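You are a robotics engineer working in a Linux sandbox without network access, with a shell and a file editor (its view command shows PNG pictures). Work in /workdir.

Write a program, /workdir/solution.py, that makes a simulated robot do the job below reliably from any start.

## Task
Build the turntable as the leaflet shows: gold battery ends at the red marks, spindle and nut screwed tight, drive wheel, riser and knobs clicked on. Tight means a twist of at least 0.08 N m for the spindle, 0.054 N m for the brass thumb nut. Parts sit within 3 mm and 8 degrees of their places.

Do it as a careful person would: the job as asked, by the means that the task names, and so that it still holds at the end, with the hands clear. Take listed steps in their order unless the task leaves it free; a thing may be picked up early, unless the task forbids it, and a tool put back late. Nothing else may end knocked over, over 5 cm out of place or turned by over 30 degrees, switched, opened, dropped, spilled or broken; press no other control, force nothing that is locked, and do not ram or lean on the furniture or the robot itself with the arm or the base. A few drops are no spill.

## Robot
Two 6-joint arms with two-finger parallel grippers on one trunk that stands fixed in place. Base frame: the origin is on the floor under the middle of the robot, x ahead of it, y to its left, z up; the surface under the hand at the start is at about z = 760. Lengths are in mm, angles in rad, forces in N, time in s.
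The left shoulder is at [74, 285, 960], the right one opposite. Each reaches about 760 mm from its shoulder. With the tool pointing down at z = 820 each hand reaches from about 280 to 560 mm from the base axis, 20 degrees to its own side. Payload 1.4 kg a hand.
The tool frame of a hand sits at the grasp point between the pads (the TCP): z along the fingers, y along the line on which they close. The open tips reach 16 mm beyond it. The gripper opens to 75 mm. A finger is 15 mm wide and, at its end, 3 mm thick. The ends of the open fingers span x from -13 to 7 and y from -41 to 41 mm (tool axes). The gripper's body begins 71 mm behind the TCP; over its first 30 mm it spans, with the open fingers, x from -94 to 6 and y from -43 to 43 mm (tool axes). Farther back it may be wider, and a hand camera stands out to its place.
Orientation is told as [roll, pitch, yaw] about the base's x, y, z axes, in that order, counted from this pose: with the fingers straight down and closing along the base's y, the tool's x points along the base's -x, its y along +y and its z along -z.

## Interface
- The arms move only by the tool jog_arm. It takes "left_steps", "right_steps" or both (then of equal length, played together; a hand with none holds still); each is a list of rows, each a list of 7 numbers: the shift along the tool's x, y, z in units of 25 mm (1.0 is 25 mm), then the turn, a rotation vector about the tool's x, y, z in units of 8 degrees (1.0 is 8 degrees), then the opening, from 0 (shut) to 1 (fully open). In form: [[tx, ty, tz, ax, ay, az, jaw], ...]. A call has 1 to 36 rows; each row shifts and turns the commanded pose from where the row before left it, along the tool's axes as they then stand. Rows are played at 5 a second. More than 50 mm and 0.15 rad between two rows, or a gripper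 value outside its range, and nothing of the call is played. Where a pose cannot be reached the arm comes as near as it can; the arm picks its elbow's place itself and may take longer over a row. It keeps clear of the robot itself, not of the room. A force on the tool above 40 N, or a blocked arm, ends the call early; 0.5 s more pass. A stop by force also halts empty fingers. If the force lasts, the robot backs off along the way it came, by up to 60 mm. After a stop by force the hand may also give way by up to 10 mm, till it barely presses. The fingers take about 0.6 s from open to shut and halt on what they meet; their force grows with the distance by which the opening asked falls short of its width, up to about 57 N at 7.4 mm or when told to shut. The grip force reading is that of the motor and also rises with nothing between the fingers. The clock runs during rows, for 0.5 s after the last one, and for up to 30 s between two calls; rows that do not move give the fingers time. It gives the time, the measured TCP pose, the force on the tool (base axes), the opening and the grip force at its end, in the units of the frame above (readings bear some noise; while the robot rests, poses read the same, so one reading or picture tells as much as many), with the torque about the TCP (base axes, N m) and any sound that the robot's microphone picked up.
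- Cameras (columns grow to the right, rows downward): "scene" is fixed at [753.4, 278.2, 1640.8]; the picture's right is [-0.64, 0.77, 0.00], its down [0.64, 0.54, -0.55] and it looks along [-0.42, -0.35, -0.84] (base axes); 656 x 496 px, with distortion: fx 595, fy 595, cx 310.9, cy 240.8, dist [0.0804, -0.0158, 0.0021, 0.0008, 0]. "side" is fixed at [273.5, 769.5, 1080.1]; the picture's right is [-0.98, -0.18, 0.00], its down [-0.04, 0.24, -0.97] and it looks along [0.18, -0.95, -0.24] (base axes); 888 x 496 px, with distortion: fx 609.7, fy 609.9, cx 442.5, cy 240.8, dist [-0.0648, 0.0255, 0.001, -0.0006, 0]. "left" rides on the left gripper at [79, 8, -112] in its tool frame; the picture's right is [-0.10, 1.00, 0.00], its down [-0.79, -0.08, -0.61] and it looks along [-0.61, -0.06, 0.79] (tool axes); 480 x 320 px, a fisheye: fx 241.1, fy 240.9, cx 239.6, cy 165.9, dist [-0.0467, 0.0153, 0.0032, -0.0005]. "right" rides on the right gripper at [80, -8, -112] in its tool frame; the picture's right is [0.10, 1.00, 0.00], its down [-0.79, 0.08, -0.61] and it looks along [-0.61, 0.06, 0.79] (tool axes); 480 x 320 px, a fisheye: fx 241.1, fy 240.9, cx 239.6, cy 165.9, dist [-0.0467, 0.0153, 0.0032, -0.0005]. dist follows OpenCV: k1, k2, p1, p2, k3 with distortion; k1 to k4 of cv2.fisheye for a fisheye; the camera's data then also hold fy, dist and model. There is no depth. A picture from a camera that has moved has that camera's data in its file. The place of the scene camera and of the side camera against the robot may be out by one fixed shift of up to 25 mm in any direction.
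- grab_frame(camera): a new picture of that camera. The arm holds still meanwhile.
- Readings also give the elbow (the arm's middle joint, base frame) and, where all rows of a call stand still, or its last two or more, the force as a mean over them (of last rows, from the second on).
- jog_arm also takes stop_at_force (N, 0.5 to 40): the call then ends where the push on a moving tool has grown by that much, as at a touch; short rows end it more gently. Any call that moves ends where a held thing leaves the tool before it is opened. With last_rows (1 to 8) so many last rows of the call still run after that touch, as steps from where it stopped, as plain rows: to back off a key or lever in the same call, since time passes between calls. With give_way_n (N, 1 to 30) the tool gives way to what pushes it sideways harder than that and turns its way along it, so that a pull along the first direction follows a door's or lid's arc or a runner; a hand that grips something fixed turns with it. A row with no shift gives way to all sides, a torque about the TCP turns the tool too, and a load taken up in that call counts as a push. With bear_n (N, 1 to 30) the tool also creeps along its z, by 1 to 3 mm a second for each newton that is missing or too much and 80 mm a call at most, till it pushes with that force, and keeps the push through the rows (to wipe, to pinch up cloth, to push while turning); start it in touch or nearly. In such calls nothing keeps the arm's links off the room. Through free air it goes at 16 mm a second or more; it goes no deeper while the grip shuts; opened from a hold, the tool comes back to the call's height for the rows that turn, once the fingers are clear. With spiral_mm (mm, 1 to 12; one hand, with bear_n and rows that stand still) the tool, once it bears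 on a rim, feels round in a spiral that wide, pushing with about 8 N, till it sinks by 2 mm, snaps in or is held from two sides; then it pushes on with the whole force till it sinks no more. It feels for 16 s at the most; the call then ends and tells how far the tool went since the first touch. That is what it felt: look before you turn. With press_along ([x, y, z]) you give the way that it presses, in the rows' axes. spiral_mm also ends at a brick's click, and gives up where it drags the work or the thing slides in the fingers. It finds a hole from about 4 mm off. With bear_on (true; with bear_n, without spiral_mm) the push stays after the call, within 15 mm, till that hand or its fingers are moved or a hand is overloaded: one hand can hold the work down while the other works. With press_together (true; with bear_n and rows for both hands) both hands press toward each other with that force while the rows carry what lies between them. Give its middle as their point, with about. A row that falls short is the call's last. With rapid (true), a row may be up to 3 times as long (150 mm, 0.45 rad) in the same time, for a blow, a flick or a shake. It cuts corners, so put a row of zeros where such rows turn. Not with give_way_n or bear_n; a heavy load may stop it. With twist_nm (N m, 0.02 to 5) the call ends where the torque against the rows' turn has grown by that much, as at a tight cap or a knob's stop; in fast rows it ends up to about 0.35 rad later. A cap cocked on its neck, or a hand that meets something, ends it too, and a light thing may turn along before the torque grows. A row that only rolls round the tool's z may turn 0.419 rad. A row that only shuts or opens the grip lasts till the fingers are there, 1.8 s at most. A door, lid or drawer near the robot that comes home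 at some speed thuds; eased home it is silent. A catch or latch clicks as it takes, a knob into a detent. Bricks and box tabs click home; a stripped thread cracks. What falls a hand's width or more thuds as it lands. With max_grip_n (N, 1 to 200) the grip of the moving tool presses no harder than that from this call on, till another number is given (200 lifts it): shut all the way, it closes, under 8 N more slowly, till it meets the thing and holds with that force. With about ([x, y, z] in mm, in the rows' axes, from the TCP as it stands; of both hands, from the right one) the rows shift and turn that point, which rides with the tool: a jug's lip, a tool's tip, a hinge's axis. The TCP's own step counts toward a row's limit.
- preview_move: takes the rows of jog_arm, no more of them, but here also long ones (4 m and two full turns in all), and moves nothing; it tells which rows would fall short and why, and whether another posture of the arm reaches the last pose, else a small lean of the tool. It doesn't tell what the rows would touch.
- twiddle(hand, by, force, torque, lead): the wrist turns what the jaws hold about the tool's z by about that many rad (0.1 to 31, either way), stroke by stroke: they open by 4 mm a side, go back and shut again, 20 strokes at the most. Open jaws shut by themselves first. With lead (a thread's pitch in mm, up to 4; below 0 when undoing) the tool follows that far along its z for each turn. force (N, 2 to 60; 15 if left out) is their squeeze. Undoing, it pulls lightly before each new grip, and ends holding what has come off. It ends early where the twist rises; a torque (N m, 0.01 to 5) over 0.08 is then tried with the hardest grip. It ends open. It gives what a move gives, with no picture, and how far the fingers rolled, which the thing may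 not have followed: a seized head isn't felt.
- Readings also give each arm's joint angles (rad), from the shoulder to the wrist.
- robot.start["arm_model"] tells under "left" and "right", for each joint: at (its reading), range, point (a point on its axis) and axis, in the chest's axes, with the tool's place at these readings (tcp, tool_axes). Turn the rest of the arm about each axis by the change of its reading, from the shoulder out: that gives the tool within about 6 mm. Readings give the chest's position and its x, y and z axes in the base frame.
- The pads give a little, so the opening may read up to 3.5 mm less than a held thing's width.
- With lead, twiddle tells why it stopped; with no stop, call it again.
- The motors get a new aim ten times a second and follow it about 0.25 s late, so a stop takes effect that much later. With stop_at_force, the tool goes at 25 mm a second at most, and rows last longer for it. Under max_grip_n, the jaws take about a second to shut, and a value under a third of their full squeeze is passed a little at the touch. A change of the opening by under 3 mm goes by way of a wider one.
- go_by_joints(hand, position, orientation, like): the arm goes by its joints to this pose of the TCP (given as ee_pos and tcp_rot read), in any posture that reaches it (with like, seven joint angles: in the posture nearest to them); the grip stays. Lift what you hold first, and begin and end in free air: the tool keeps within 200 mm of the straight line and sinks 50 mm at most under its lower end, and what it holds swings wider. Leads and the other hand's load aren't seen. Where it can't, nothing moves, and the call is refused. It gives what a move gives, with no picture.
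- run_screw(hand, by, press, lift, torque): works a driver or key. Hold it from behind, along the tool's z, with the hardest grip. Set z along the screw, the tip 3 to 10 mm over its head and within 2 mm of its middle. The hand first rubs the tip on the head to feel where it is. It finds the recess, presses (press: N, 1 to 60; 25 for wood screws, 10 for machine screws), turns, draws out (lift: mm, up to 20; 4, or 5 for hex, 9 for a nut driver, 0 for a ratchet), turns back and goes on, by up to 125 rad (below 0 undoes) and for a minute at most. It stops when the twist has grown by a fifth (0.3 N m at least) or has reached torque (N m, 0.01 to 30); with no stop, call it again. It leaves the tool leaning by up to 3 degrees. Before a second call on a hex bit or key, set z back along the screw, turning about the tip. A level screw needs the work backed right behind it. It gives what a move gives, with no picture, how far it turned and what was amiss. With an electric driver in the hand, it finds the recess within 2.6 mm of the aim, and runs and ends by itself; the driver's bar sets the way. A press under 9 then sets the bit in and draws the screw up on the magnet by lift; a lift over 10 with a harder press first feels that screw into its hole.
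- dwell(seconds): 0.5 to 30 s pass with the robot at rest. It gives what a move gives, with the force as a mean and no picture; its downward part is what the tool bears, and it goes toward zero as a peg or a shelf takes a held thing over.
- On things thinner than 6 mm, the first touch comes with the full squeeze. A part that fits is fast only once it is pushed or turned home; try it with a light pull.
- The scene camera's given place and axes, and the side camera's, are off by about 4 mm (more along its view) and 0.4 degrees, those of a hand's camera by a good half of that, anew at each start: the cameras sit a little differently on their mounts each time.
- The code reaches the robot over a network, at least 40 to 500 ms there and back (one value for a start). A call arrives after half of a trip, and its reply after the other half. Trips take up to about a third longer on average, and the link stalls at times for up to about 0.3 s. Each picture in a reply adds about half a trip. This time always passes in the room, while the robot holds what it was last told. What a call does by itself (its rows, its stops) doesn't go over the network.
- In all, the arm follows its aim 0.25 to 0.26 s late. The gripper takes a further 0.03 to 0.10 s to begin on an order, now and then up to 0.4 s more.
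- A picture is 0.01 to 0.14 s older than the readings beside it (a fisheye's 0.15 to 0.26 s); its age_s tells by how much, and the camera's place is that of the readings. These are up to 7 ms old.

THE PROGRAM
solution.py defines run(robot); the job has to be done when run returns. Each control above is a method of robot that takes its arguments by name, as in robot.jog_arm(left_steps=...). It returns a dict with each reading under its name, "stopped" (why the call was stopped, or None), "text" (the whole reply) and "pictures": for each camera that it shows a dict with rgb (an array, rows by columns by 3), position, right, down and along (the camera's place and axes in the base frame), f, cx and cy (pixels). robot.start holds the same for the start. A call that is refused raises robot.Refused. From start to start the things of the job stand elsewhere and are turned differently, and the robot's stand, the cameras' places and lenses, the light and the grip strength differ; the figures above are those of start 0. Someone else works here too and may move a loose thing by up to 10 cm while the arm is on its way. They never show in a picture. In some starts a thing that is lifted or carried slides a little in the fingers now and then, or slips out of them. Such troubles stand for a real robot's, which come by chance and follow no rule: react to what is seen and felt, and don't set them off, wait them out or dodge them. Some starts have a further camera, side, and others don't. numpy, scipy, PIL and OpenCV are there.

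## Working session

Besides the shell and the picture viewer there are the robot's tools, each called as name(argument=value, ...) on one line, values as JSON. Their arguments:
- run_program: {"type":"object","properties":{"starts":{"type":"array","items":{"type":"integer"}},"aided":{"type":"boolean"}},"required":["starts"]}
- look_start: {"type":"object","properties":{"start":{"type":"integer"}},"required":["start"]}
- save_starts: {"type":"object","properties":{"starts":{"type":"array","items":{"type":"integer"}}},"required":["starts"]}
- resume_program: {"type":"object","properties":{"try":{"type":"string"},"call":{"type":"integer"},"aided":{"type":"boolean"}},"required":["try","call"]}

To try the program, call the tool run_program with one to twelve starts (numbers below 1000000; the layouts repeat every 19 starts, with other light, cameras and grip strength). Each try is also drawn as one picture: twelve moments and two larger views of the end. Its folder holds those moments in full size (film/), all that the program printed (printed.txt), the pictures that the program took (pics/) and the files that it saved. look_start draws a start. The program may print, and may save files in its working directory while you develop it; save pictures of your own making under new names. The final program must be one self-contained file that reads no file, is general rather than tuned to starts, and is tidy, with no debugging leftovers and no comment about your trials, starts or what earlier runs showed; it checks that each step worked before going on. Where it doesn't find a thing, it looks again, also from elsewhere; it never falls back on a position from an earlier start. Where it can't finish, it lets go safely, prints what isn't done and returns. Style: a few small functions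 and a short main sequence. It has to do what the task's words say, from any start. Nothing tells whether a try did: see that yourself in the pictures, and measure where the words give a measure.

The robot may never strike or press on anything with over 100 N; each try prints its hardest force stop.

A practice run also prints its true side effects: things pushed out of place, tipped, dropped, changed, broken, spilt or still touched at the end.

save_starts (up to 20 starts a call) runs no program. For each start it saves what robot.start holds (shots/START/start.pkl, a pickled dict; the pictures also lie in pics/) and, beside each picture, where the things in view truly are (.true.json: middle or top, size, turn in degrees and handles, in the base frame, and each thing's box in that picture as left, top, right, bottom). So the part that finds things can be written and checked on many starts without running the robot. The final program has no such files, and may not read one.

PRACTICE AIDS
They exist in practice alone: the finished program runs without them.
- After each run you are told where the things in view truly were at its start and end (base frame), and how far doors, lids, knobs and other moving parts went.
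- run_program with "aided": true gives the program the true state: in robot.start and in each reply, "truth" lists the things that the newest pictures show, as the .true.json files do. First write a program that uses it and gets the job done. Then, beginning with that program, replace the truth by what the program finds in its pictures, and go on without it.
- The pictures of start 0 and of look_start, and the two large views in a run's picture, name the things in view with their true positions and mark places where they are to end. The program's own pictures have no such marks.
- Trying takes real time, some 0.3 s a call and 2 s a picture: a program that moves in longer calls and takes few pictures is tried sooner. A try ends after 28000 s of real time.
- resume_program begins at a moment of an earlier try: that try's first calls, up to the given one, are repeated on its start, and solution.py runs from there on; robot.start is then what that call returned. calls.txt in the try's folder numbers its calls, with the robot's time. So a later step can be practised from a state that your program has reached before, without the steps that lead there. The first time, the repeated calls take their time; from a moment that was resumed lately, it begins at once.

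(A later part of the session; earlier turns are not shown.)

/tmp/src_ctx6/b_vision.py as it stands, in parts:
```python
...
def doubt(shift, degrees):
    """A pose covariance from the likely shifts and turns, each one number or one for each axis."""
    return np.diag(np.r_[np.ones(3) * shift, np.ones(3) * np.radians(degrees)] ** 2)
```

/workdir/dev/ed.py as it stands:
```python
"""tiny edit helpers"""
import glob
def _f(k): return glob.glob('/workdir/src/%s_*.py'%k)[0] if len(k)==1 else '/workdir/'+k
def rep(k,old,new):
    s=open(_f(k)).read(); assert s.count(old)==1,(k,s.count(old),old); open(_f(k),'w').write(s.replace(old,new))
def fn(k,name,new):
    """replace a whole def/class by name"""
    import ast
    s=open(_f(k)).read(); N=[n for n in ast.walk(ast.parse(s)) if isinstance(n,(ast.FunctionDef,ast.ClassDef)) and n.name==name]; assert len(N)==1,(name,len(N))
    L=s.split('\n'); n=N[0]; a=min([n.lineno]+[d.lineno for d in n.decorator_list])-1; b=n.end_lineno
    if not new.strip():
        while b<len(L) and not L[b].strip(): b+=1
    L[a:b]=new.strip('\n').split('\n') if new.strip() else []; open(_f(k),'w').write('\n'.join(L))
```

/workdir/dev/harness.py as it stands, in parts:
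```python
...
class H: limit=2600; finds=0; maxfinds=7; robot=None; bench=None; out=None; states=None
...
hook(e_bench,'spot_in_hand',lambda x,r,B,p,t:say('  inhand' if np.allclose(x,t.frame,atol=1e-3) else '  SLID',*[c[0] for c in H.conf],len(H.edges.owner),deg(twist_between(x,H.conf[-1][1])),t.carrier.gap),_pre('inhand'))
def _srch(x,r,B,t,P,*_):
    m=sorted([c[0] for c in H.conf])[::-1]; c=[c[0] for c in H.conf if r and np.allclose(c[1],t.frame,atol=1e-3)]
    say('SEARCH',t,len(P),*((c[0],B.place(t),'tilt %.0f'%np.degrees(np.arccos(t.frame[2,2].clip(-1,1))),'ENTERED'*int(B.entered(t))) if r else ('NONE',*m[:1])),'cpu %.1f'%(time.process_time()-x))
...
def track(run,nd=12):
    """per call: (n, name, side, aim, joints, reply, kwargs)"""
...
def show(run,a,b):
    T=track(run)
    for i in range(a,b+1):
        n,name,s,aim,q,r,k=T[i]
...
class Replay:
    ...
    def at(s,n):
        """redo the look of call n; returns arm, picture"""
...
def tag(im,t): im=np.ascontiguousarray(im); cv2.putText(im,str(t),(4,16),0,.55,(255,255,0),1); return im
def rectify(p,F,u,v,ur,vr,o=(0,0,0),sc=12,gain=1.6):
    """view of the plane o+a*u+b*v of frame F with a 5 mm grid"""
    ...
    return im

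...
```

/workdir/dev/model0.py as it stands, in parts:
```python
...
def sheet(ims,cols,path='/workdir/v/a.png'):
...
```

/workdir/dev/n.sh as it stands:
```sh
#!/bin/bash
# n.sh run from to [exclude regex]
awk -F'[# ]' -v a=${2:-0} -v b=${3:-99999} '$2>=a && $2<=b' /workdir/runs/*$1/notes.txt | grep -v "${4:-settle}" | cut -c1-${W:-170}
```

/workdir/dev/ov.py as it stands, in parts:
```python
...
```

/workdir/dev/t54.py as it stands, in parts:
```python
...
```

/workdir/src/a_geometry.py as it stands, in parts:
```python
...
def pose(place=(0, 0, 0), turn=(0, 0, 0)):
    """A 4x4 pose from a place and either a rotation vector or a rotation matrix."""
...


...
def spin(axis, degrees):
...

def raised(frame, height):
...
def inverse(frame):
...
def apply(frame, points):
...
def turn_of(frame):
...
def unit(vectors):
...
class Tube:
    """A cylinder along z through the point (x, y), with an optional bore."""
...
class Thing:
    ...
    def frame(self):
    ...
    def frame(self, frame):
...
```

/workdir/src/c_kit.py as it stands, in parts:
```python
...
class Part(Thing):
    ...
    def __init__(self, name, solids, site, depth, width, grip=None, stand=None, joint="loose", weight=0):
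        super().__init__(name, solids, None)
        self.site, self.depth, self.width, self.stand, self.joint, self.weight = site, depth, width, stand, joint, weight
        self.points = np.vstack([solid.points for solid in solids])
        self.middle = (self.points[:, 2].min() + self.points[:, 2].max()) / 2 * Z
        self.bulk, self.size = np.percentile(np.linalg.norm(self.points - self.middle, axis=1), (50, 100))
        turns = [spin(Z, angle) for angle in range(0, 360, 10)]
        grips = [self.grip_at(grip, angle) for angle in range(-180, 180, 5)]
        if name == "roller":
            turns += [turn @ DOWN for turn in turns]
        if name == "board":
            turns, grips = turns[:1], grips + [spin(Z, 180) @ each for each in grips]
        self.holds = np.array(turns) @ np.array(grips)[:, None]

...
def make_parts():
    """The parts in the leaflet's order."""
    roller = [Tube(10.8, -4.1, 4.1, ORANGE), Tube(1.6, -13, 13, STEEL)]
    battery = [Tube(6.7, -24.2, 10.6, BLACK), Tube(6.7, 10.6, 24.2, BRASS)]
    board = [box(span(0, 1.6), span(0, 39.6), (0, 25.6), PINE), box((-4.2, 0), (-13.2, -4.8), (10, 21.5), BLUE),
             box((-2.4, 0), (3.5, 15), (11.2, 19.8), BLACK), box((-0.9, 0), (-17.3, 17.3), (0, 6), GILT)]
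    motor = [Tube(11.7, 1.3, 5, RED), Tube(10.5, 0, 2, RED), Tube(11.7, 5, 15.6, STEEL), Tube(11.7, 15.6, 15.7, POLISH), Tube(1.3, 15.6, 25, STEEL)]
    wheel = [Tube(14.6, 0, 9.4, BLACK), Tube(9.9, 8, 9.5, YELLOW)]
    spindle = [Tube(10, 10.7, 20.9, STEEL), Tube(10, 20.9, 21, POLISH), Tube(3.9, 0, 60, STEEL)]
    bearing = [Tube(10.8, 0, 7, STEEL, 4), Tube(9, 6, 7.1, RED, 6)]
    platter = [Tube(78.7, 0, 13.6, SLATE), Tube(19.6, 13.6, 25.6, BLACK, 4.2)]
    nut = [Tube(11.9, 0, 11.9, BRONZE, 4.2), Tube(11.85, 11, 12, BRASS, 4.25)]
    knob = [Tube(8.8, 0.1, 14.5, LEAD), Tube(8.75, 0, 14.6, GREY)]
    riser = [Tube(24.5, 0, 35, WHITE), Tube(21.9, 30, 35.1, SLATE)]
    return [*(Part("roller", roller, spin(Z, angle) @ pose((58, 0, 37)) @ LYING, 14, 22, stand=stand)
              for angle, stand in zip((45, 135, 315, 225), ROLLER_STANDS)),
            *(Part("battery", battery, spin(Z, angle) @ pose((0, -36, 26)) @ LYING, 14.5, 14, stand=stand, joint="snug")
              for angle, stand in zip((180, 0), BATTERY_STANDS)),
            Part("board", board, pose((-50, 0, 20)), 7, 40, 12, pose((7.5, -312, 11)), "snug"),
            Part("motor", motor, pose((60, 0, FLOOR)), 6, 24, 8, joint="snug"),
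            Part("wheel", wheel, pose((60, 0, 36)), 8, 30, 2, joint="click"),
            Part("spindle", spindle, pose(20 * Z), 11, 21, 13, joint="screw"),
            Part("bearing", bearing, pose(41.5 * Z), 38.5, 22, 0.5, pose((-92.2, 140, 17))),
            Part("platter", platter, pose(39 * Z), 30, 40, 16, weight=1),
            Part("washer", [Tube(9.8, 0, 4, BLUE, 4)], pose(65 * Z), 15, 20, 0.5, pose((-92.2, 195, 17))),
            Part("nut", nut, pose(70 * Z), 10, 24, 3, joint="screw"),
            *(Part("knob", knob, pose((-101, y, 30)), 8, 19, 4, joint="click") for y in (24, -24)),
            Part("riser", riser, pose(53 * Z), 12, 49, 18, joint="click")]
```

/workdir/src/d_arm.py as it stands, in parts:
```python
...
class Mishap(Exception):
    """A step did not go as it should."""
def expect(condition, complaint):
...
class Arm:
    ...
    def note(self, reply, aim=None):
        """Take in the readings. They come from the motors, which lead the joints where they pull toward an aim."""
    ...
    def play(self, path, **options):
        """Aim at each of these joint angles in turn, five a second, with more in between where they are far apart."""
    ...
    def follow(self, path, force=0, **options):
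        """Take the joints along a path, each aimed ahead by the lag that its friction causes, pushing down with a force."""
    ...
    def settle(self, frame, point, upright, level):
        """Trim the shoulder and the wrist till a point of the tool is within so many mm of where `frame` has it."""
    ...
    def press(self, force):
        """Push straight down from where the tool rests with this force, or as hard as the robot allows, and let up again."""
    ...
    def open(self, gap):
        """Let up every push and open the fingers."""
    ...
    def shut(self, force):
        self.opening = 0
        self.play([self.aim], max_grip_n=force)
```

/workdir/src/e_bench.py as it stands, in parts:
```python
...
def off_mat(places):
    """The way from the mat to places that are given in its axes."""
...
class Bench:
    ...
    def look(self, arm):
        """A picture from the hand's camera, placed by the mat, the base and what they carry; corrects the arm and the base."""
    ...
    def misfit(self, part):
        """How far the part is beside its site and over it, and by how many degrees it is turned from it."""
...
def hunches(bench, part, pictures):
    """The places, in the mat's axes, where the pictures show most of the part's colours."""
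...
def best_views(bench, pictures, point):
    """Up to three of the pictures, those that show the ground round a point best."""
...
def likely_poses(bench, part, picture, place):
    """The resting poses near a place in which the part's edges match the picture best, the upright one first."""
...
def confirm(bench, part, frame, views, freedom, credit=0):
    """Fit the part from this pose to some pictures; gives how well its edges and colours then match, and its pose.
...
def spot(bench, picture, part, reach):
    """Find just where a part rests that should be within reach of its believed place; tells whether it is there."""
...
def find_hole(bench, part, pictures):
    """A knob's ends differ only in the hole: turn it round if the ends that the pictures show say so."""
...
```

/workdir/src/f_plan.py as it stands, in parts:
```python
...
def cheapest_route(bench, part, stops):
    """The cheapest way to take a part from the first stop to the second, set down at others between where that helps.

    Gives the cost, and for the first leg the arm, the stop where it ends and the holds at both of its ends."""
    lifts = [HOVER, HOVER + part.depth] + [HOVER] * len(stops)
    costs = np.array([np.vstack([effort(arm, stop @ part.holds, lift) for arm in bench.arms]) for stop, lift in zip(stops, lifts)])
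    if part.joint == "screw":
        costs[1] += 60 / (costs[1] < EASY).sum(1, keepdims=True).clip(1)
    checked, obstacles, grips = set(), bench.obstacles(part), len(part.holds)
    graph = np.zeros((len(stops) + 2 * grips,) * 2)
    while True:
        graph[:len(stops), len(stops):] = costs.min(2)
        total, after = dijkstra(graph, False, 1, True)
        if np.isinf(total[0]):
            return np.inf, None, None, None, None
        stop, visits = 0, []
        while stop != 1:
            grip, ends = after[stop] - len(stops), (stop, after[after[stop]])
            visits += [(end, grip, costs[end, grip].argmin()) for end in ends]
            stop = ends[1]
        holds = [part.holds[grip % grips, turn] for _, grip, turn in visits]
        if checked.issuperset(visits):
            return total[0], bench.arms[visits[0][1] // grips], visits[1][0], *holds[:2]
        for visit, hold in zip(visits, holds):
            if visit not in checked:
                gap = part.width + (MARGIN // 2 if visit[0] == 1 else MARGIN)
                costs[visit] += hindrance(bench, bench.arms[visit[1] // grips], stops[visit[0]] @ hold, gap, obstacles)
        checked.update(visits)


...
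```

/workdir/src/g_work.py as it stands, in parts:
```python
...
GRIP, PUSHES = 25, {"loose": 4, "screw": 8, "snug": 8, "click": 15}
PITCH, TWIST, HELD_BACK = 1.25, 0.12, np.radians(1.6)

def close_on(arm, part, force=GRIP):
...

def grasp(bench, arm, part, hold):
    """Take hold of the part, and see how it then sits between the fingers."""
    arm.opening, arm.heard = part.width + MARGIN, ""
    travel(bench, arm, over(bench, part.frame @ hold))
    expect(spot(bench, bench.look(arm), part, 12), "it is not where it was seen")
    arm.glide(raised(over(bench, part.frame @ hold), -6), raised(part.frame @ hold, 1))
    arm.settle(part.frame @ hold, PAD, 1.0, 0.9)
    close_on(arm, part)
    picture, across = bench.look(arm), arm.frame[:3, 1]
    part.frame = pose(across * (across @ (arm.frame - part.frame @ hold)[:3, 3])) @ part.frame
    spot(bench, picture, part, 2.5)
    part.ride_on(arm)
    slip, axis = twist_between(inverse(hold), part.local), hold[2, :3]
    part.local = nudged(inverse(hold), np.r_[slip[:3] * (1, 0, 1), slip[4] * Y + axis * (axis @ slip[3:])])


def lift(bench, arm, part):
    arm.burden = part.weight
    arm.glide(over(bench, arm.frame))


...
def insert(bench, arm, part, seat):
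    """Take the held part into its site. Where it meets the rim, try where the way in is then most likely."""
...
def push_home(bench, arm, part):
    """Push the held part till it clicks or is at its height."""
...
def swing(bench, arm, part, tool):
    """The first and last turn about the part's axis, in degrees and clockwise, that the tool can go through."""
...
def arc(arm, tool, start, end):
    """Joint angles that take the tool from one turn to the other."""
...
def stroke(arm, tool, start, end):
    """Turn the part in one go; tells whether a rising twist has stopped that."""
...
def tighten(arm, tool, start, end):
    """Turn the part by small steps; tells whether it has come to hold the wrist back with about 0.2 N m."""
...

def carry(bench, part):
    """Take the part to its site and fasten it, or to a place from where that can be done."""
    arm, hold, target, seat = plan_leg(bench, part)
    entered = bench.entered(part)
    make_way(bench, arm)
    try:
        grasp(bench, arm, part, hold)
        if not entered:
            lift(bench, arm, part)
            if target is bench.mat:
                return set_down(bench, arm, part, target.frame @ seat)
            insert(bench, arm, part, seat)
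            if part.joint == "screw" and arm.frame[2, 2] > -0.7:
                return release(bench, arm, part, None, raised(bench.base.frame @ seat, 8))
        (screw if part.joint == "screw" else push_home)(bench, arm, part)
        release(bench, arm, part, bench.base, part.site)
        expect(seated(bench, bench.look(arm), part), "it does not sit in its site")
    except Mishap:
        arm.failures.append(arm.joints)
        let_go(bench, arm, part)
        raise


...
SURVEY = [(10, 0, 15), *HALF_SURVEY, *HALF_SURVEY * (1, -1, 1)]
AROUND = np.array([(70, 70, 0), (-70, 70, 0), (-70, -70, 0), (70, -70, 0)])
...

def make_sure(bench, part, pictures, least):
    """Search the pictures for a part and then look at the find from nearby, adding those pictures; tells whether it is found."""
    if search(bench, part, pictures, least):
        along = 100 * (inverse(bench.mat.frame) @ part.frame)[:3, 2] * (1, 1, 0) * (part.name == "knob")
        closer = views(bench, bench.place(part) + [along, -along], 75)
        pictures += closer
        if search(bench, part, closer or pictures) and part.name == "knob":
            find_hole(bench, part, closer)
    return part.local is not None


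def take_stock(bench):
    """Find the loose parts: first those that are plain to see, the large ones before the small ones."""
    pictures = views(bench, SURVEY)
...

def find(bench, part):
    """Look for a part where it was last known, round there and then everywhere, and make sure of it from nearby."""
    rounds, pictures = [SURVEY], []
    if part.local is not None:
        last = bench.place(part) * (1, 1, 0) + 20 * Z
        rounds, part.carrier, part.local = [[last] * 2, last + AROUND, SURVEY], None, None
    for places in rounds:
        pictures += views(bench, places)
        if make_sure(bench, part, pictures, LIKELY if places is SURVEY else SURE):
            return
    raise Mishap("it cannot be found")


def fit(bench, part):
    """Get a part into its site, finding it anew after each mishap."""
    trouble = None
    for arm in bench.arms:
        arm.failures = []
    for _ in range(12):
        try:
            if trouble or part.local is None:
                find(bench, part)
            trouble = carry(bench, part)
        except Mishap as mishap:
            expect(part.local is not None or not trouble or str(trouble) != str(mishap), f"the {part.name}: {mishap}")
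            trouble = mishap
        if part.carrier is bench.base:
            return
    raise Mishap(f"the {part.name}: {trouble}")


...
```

View /workdir/v/a.png

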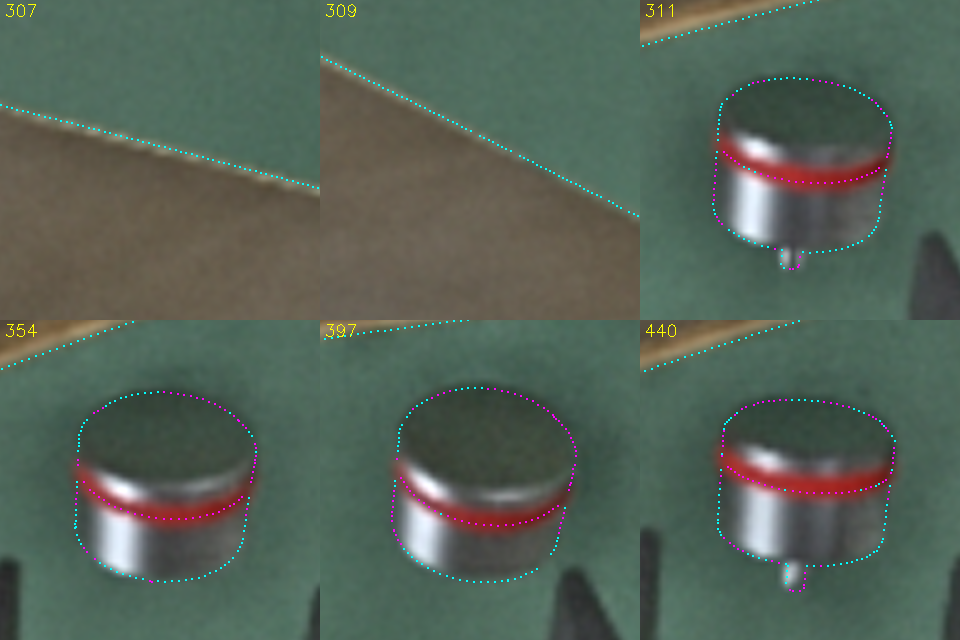

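```bash
cd /workdir/dev; cat > /tmp/q.py <<'EOF'
import sys; sys.path.insert(0,'/workdir/dev')
from harness import *
np.set_printoptions(precision=2,suppress=True,linewidth=200)
show('022_start32',345,361)
T=track('022_start32')
for n in (347,348,357,358): print(n,np.degrees(T[n][4]))
EOF
python /tmp/q.py; W=130 ./n.sh 022_start32 340 362 'zzz';  W=130 ./n.sh 022_start32 472 480 'zzz'; python ov.py 022_start32 2 0 2 345 352 361 476 > /dev/null
```

```text
345 jog_ 598.40 aim-q [ 0.24 -0.89  0.78 -0.73 -0.39  0.67] dq [ 20.51   5.67  -8.72   5.65 -10.03 179.56] [ 1.1 -1.5 -1.1] [-0.01, 0.02, 0.0]
346 grab 0.00 aim-q [ 0.05 -0.93  0.8  -0.57 -0.3   0.85] dq [ 0.19  0.04 -0.02 -0.16 -0.09 -0.19] 0 
347 jog_ 601.00 aim-q [ 0.18 -0.64  0.35 -0.31 -0.19  0.19] dq [-0.12 -0.29  0.46 -0.25 -0.11  0.66] [ 0.8 -0.4  0.2] [-0.01, -0.08, 0.02]
348 jog_ 604.40 aim-q [ -17.09  -12.47   20.93  -13.17    7.22 -146.43] dq [ -3.28   7.22 -11.65   7.85   1.55 -34.09] [ 1.  -0.8  2. ] [-0.16, -0.09, -0.05]
349 go_b 605.20 aim-q [-0.04 -0.06  0.07 -0.18 -0.    0.05] dq [ 0.04  0.06 -0.07  0.18  0.   -0.05] [-0.4  0.   1.3] [-0.09, -0.1, -0.01]
350 jog_ 606.30 aim-q [ 0.05  0.08 -0.08  0.01  0.   -0.03] dq [-0.02 -0.08  0.07  0.   -0.    0.02] [ 0.2  0.7 -0.5] [0.01, 0.01, 0.02]
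351 jog_ 608.20 aim-q [ 0.23 -0.58 -0.26  0.36 -0.45  0.44] dq [ 3.16 -7.27 12.27 -8.61 -1.28 33.81] [ 0.2  0.7 -0.3] [0.0, 0.02, -0.03]
352 grab 0.00 aim-q [ 0.1  -0.7  -0.03  0.2  -0.39  0.67] dq [ 0.13  0.12 -0.23  0.16 -0.06 -0.23] 0 
353 go_b 609.80 aim-q [ 0.26 -1.03 -0.09 -0.04 -0.49  0.43] dq [-0.16 -0.13  0.07  0.24  0.1   0.24] [ 0.  -1.  -1.4] [0.0, -0.02, -0.02]
354 go_b 610.60 aim-q [ 0.27 -0.76 -0.11  0.04 -0.42  0.32] dq [-0.01 -0.47  0.02 -0.83 -0.07  0.12] [ 0.  -0.5 -1. ] [0.02, 0.0, -0.01]
355 go_b 611.50 aim-q [ 0.2  -0.78 -0.01  0.17 -0.39  0.31] dq [ 0.07  0.01 -0.1   0.56 -0.02  0.01] [ 1.3 -0.7  0.7] [-0.02, -0.02, -0.01]
356 go_b 612.40 aim-q [ 0.16  0.67 -0.06 -0.03 -0.36  0.35] dq [ 0.04  0.46  0.04  0.2  -0.04 -0.04] [-0.7 -0.3  0.6] [0.02, -0.02, -0.03]
357 jog_ 613.90 aim-q [ 0.18  0.53 -0.13  0.41 -0.21  0.07] dq [-0.02  0.14  0.08 -0.44 -0.15  0.28] [-0.5 -0.3  0.5] [0.09, 0.03, -0.03]
358 jog_ 615.00 aim-q [-0.13  2.01  0.44 -0.28  2.51 -1.68] dq [-0.31  1.02 -1.19  1.03  0.36 -1.38] [-1.5  0.3  6.6] [-0.02, -0.07, 0.21]
359 jog_ 616.00 aim-q [ 0.07  0.13 -0.16  0.   -0.02 -0.04] dq [ 0.02 -0.31  0.14  0.01 -0.15  0.17] [-0.2  0.3 -0.4] [0.04, -0.01, 0.03]
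360 jog_ 618.30 aim-q [-0.1  -0.67 -0.75  0.38 -0.02  0.07] dq [ 0.09 -6.91 -5.69 12.72  0.02 -0.1 ] [-0.2 -0.7 -0.5] [-0.01, 0.01, 0.01]
361 grab 0.00 aim-q [-0.15 -0.74 -0.65  0.37  0.06  0.16] dq [ 0.05  0.07 -0.11  0.02 -0.08 -0.08] 0 
347 [-16.43  27.02  23.37 -51.82  -5.24  79.11]
348 [-19.71  34.24  11.72 -43.98  -3.69  45.02]
357 [-16.48  27.09  23.86 -52.52  -5.2   79.17]
358 [-16.79  28.11  22.67 -51.49  -4.84  77.79]
#341   look l 0.84 1785 [-0.1,-0.2,-0.,-0.,-0.,-0.] base [0.,-0.1,-0.1]
#341   settle 0 [0.6,0.9,0.2]
#342   shut 20.50 20.80 [-0.9,-0.5,0.4,-0.1,0.,0.4]
#343 STROKE 5.06 -29.70 [-0.3,0.3,-0.7] [0.2,0.1,1.,0.1,-1.3,-0.5]
#346   look l 0.84 1758 [0.5,-0.,-0.1,-0.,-0.1,0.1] base [-0.,-0.2,-0.1]
#346   settle 0 [0.6,0.7,-0.1]
#347   shut 18.20 26.20 [-0.1,-0.2,0.1,-0.3,-0.1,0.6]
#348   ! stopped in row 8 (left hand): the torque grew by the amount asked
#349 STROKE 4.36 133.38 [0.5,0.4,-0.1] [-0.1,-0.1,0.1,-0.2,-0.,0.1]
#352   look l 0.85 1765 [-0.3,0.2,0.1,0.1,0.1,-0.1] base [-0.1,0.1,-0.1]
#356   settle 4 [-1.1,1.4,-0.5]
#357   shut 20.90 32.10 [0.9,-1.,-1.,-0.2,-0.1,0.3]
#358 PROBE 170.00 [-0.2,2.2,0.5,-0.3,2.7,-1.8] 21.30 32.20 0.21
#361   look l 0.88 1649 [0.6,-0.1,0.1,-0.1,-0.1,0.1] base [-0.1,0.,-0.]
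#361   spot spindle 0.90 0.90 133 [0.7,1.3,0.]
#361 PLAN bearing 10 left (-5, 0) base (-5, -110) t=618
#472   press 8.00 [0.1,0.8,0.3,-0.,0.1,0.2]
#472 PRESSED [0.6,4.9,0.4]
#472   MISHAP in push_home it does not go home
#474 FIND platter t=787
#476   MISHAP in look the kit is not where the picture should show it
#478   MISHAP in look the kit is not where the picture should show it
#478 END t=795 cpu 125Traceback (most recent call last):
  File "/workdir/dev/ov.py", line 6, in <module>
    raw=n.endswith('r'); n=int(n.rstrip('r')); a,p=R.at(n); B=R.B; c=apply(a.frame,PAD)
                                                   ~~~~^^^
  File "/workdir/dev/harness.py", line 125, in at
    st=[x for x in s.S if x[0]==n-1 and x[1].startswith('look')][-1]; restore(s.B,st[3]); s.n=n; a=s.B.arms[st[1][-1]=='r']
       ~~~~~~~~~~~~~~~~~~~~~~~~~~~~~~~~~~~~~~~~~~~~~~~~~~~~~~~~~^^^^
IndexError: list index out of range
```

```bash
cd /workdir/dev; grep -h '  shut' ../runs/02[12]_*/notes.txt | sed 's/.*\[//; s/\]//' | python -c "
import sys,numpy as np
A=np.array([eval(l) for l in sys.stdin]); print(len(A),A.mean(0).round(2),A.std(0).round(2),np.percentile(A[:,2],[0,1,5,95,99,100]))"
cat > /tmp/q.py <<'EOF'
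import sys; sys.path.insert(0,'/workdir/dev')
from harness import *
R=Replay('022_start73'); H.out=open(os.devnull,'w'); ims=[]
for n in (311,440,307,309,350,352):
    a,p=R.at(n); t=R.B.parts[7]; F=t.frame
    eye=apply(inverse(F),p.frame[:3,3]); e=unit(eye*(1,1,0)); u=np.cross(Z,e)
    ims.append(tag(rectify(p,F,u,Z,(-14,14),(-4,22),o=11.7*e,sc=14,gain=1.0),n))
sheet(ims,3)
EOF
python /tmp/q.py
```

```text
395 [ 0.12 -0.13 -0.17  0.03 -0.    0.11] [0.9  1.03 1.54 0.2  0.24 0.2 ] [-7.5   -5.518 -2.83   1.9    3.924  6.   ]
```

View /workdir/v/a.png

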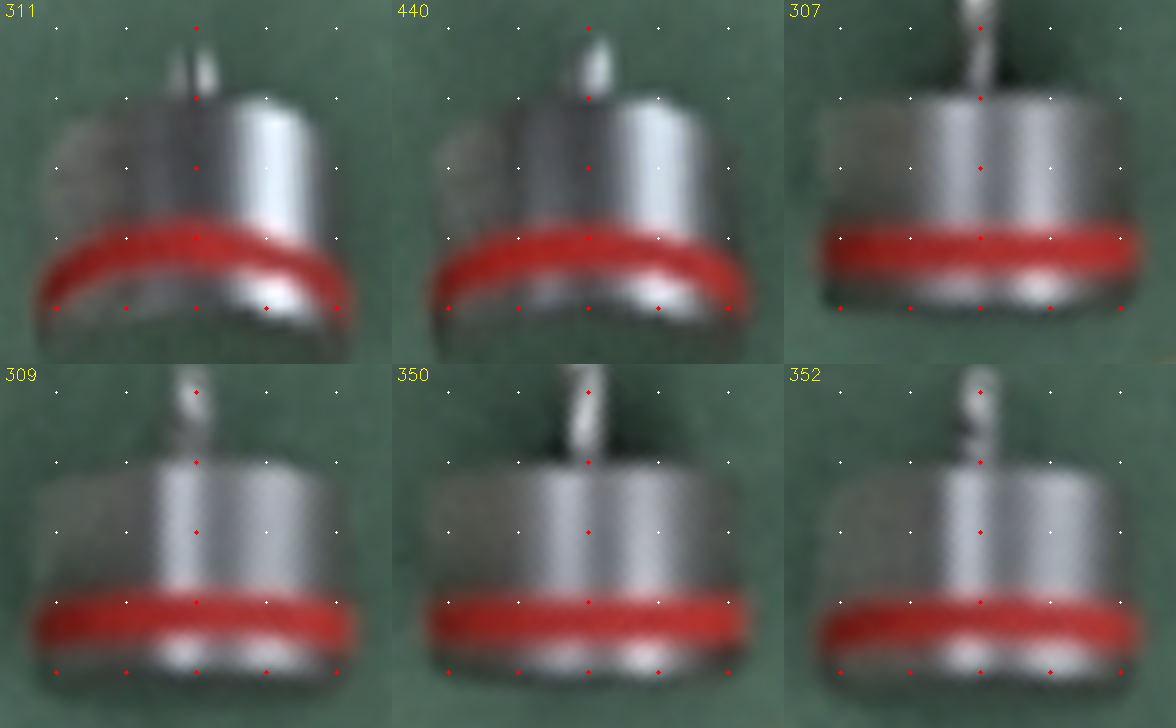

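```bash
cd /workdir/dev && cat > /tmp/e3.py <<'EOF'
import sys; sys.path.insert(0,'/workdir/dev')
from ed import *
rep('c','''    motor = [Tube(11.7, 1.3, 5, RED), Tube(10.5, 0, 2, RED), Tube(11.7, 5, 15.6, STEEL), Tube(11.7, 15.6, 15.7, POLISH), Tube(1.3, 15.6, 25, STEEL)]''',
'''    motor = [Tube(11.7, 0, 15.6, STEEL), Tube(11.8, 2.3, 5.6, RED), Tube(11.7, 15.6, 15.7, POLISH), Tube(1.3, 15.6, 25, STEEL)]''')
rep('c','''        self.points = np.vstack([solid.points for solid in solids])
        self.middle''','''        self.points, self.turns = np.vstack([solid.points for solid in solids]), 0
        self.middle''')
rep('d','self.play([self.aim], max_grip_n=force)','self.play([self.joints], max_grip_n=force)')
fn('e','search','''
def search(bench, part, pictures, least=LIKELY, loyalty=0.0):
    """Look for a part all over some pictures, with so much favour for its believed place; tells whether it was found."""
    if not pictures:
        return False
    berths = [raised(bench.base.frame @ part.site, height) for height in (0, 4, 8)]
    berths += [] if part.stand is None else [bench.mat.frame @ part.stand]
    tries = [(frame, best_views(bench, pictures, frame[:3, 3]), 0) for frame in berths]
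    for place in hunches(bench, part, pictures):
        views = best_views(bench, pictures, apply(bench.mat.frame, place))
        unlikely = max(np.linalg.norm(off_mat(place)) - 80, 0) / 150
        for frame in likely_poses(bench, part, views[0], place) if views else []:
            tries.append((frame, views, unlikely + 0.1 * (frame[2, 2] < 0.9)))
    if loyalty:
        tries = [(frame, views, malus + loyalty * (np.linalg.norm(apply(frame - part.frame, part.middle)) > 25))
                 for frame, views, malus in tries]

    def rated(tries, freedom, handicap):
        fits = [(*confirm(bench, part, frame, views, freedom), views, malus) for frame, views, malus in tries]
        return sorted(((match - malus - handicap, (frame, views, malus)) for match, frame, views, malus in fits),
                      key=lambda each: -each[0])

    resting = rated(tries, 9 * SLIDING, 0)
    askew = rated([each for _, each in resting[:3]], doubt(3, 8), 0.2)
    match, (frame, _, _) = max(resting + askew, key=lambda each: each[0])
    if match > least:
        part.carrier, part.frame = None, frame
    return match > least
''')
fn('g','make_sure','''
def make_sure(bench, part, pictures, least):
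    """Search the pictures for a part and then look at the find from nearby, adding those pictures; tells whether it is found."""
    if not search(bench, part, pictures, least):
        return False
    along = 100 * (inverse(bench.mat.frame) @ part.frame)[:3, 2] * (1, 1, 0) * (part.name == "knob")
    closer = views(bench, bench.place(part) + [along, -along], 75)
    pictures += closer
    found = search(bench, part, closer or pictures, loyalty=0.3)
    if found and part.name == "knob":
        find_hole(bench, part, closer)
    return found
''')
fn('g','find','''
def find(bench, part):
    """Look for a part where it was last known, round there and then everywhere, and make sure of it from nearby."""
    rounds, pictures = [SURVEY, SURVEY], []
    if part.local is not None:
        last = bench.place(part) * (1, 1, 0) + 20 * Z
        rounds = [[last] * 2, last + AROUND, *rounds]
    for places in rounds:
        pictures += views(bench, places)
        if make_sure(bench, part, pictures, LIKELY if places is SURVEY else SURE):
            return
    raise Mishap(f"the {part.name}: it cannot be found")
''')
fn('g','fit','''
def fit(bench, part):
    """Get a part into its site, finding it anew after each mishap."""
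    trouble = None if part.local is not None else "it was not seen"
    for arm in bench.arms:
        arm.failures = []
    for _ in range(12):
        if trouble:
            find(bench, part)
        try:
            trouble = carry(bench, part, just_found=bool(trouble))
        except Mishap as mishap:
            trouble = mishap
        if part.carrier is bench.base:
            return
    raise Mishap(f"the {part.name}: {trouble or 'it cannot be turned the right way'}")
''')
rep('g','def carry(bench, part):','def carry(bench, part, just_found):')
rep('g','''        grasp(bench, arm, part, hold)
''','''        grasp(bench, arm, part, hold, just_found)
''')
rep('g','def grasp(bench, arm, part, hold):','def grasp(bench, arm, part, hold, just_found):')
rep('g','expect(spot(bench, bench.look(arm), part, 12), "it is not where it was seen")','expect(spot(bench, bench.look(arm), part, 12) or just_found, "it is not where it was seen")')
rep('g','''        (screw if part.joint == "screw" else push_home)(bench, arm, part)
''','''        if part.joint == "screw":
            screw(bench, arm, part, hold)
        else:
            push_home(bench, arm, part)
''')
rep('g','''            lift(bench, arm, part)
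''','''            lift(bench, arm, part)
''')
rep('g','''    arm.burden = part.weight
''','''    arm.burden, part.turns = part.weight, 0
''')
rep('g','PITCH, TWIST, HELD_BACK = 1.25, 0.12, np.radians(1.6)','PITCH, THREAD_TURNS, TWIST, HELD_BACK = 1.25, 6, 0.12, np.radians(1.6)')
fn('g','screw','''
def screw(bench, arm, part, hold):
    """Turn the held part clockwise, stroke by stroke, to the end of its thread; then tighten it in a new and firmer grip."""
    arm.press(PUSHES["screw"])
    seat, grip = pose(part.site[:3, 3], Z * turn_of(part.frame)[2]), inverse(part.local)
    angle, stopped, stops = 0, False, 0

    def tool(angle):
        return pose(bench.base.frame[:3, 3]) @ spin(Z, angle) @ on_thread(seat) @ grip

    def on_thread(frame):
        return raised(frame, PITCH * max(THREAD_TURNS - part.turns, 0))

    first, last = swing(bench, arm, part, tool)
    note("swing", first, last, bench.misfit(part)[1])
    while not (stopped and part.turns > THREAD_TURNS - 0.3 and tighten(arm, tool, angle, last)):
        expect("crack" not in arm.heard and stops < 5 and part.turns < 2 * THREAD_TURNS, "its thread does not run")
        stopped = not stopped and stroke(arm, tool, angle, last)
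        reached = np.degrees(turn_of(arm.frame @ inverse(tool((angle + last) / 2)))[2]) + (angle + last) / 2
        part.turns += (angle - reached) / 360
        note("STROKE", part.turns, reached, (arm.frame - tool(reached))[:3, 3], np.degrees(arm.aim - arm.joints))
        angle, grip, stops = first, hold, stops + stopped
        arm.open(part.width + MARGIN + 4)
        arm.follow(arc(arm, tool, reached, first))
        part.carrier, part.local = bench.base, on_thread(part.site)
        bench.look(arm)
        arm.settle(tool(first), PAD, 1.5, 1.5)
        close_on(arm, part, GRIP + 10 * stopped)
''')
rep('dev/harness.py',"def _srch(x,r,B,t,P,*_):","def _srch(x,r,B,t,P,*_):")
EOF
python /tmp/e3.py; cat t52.py | head -30
```

```text
from harness import *
import collections
from multiprocessing import Pool
K=Cases(); B=K.B; D=collections.defaultdict(list)
def one(c):
    p,t=K.get(c); f=t.frame; out=[]
    if c[7]!='inhand':
        spot(B,p,t,6); out.append(('site' if t.carrier is B.base else c[7],max(x[0] for x in H.conf)))
        t.frame=pose((25,20,0))@f; spot(B,p,t,12); out.append(('xfar',-max(x[0] for x in H.conf)))
    else:
        spot_in_hand(B,p,t); out+=[('hand',H.conf[0][0]),('xgain',H.conf[0][0]-H.conf[1][0])]
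        t.frame=raised(f,3); spot_in_hand(B,p,t); out+=[('gain3',H.conf[1][0]-H.conf[0][0]),('xerr3',-np.linalg.norm(twist_between(f,H.conf[1][1])*[1,1,1,15,15,15]))]
    return [((t.name,k),(v,c[0][9:],c[1])) for k,v in out]
with Pool(2) as P:
    for k,v in sum(P.map(one,K.C),[]): D[k].append(v)
for name in dict.fromkeys(p.name for p in B.parts):
    print('%-8s'%name,*['%s %.0f/%.0f@%s:%d'%(k,100*abs(sorted(v)[len(v)//2][0]),100*abs(min(v)[0]),*min(v)[1:]) for (n,k),v in sorted(D.items()) if n==name])
```

```bash
cd /workdir/dev && cat > /tmp/e4.py <<'EOF'
import sys; sys.path.insert(0,'/workdir/dev')
from ed import *
rep('c','pose(20 * Z), 11, 21, 13, joint="screw")','pose(20 * Z), 11, 21, 14, joint="screw")')
rep('g','''        expect("crack" not in arm.heard and stops < 5 and part.turns < 2 * THREAD_TURNS, "its thread does not run")
        stopped = not stopped and stroke(arm, tool, angle, last)
''','''        expect("crack" not in arm.heard and stops < 5, "its thread does not run")
        stopped = not stopped and (stroke(arm, tool, angle, last) or part.turns > THREAD_TURNS + 0.3)
''')
EOF
python /tmp/e4.py; python ov.py 022_start73 5 32 3 311 354 397 440 | grep -v look; ls /tmp/cases.pkl && python t52.py | grep motor; python t54.py 1 3 12 13 16 17 | grep -o '^[0-9]* \|mot[^;]*' | paste - -
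```

```text
#311   spot motor 0.96 0.96 160 [0.3,0.1,-0.9]
#354   spot motor 0.96 0.96 134 [0.3,0.1,0.5]
#397   spot motor 0.92 0.92 125 [0.2,0.2,0.7]
#440   spot motor 1.00 1.00 162 [0.,-0.1,-0.3]
/tmp/cases.pkl
motor    gain3 44/27@45:306 hand 84/78@38:284 shut 88/88@45:298 site 87/78@38:293 spot 99/88@38:267 xerr3 87/110@45:301 xfar 19/62@38:658 xgain 2/9@45:301
1 	mot 110 o64 e1
3 	mot 135 o52 e4 T13
12 	mot 108 o57 e1
13 	mot 119 o64 e0 T5
16 	mot 115 o60 e2
17 	mot 103 o66 e1
```

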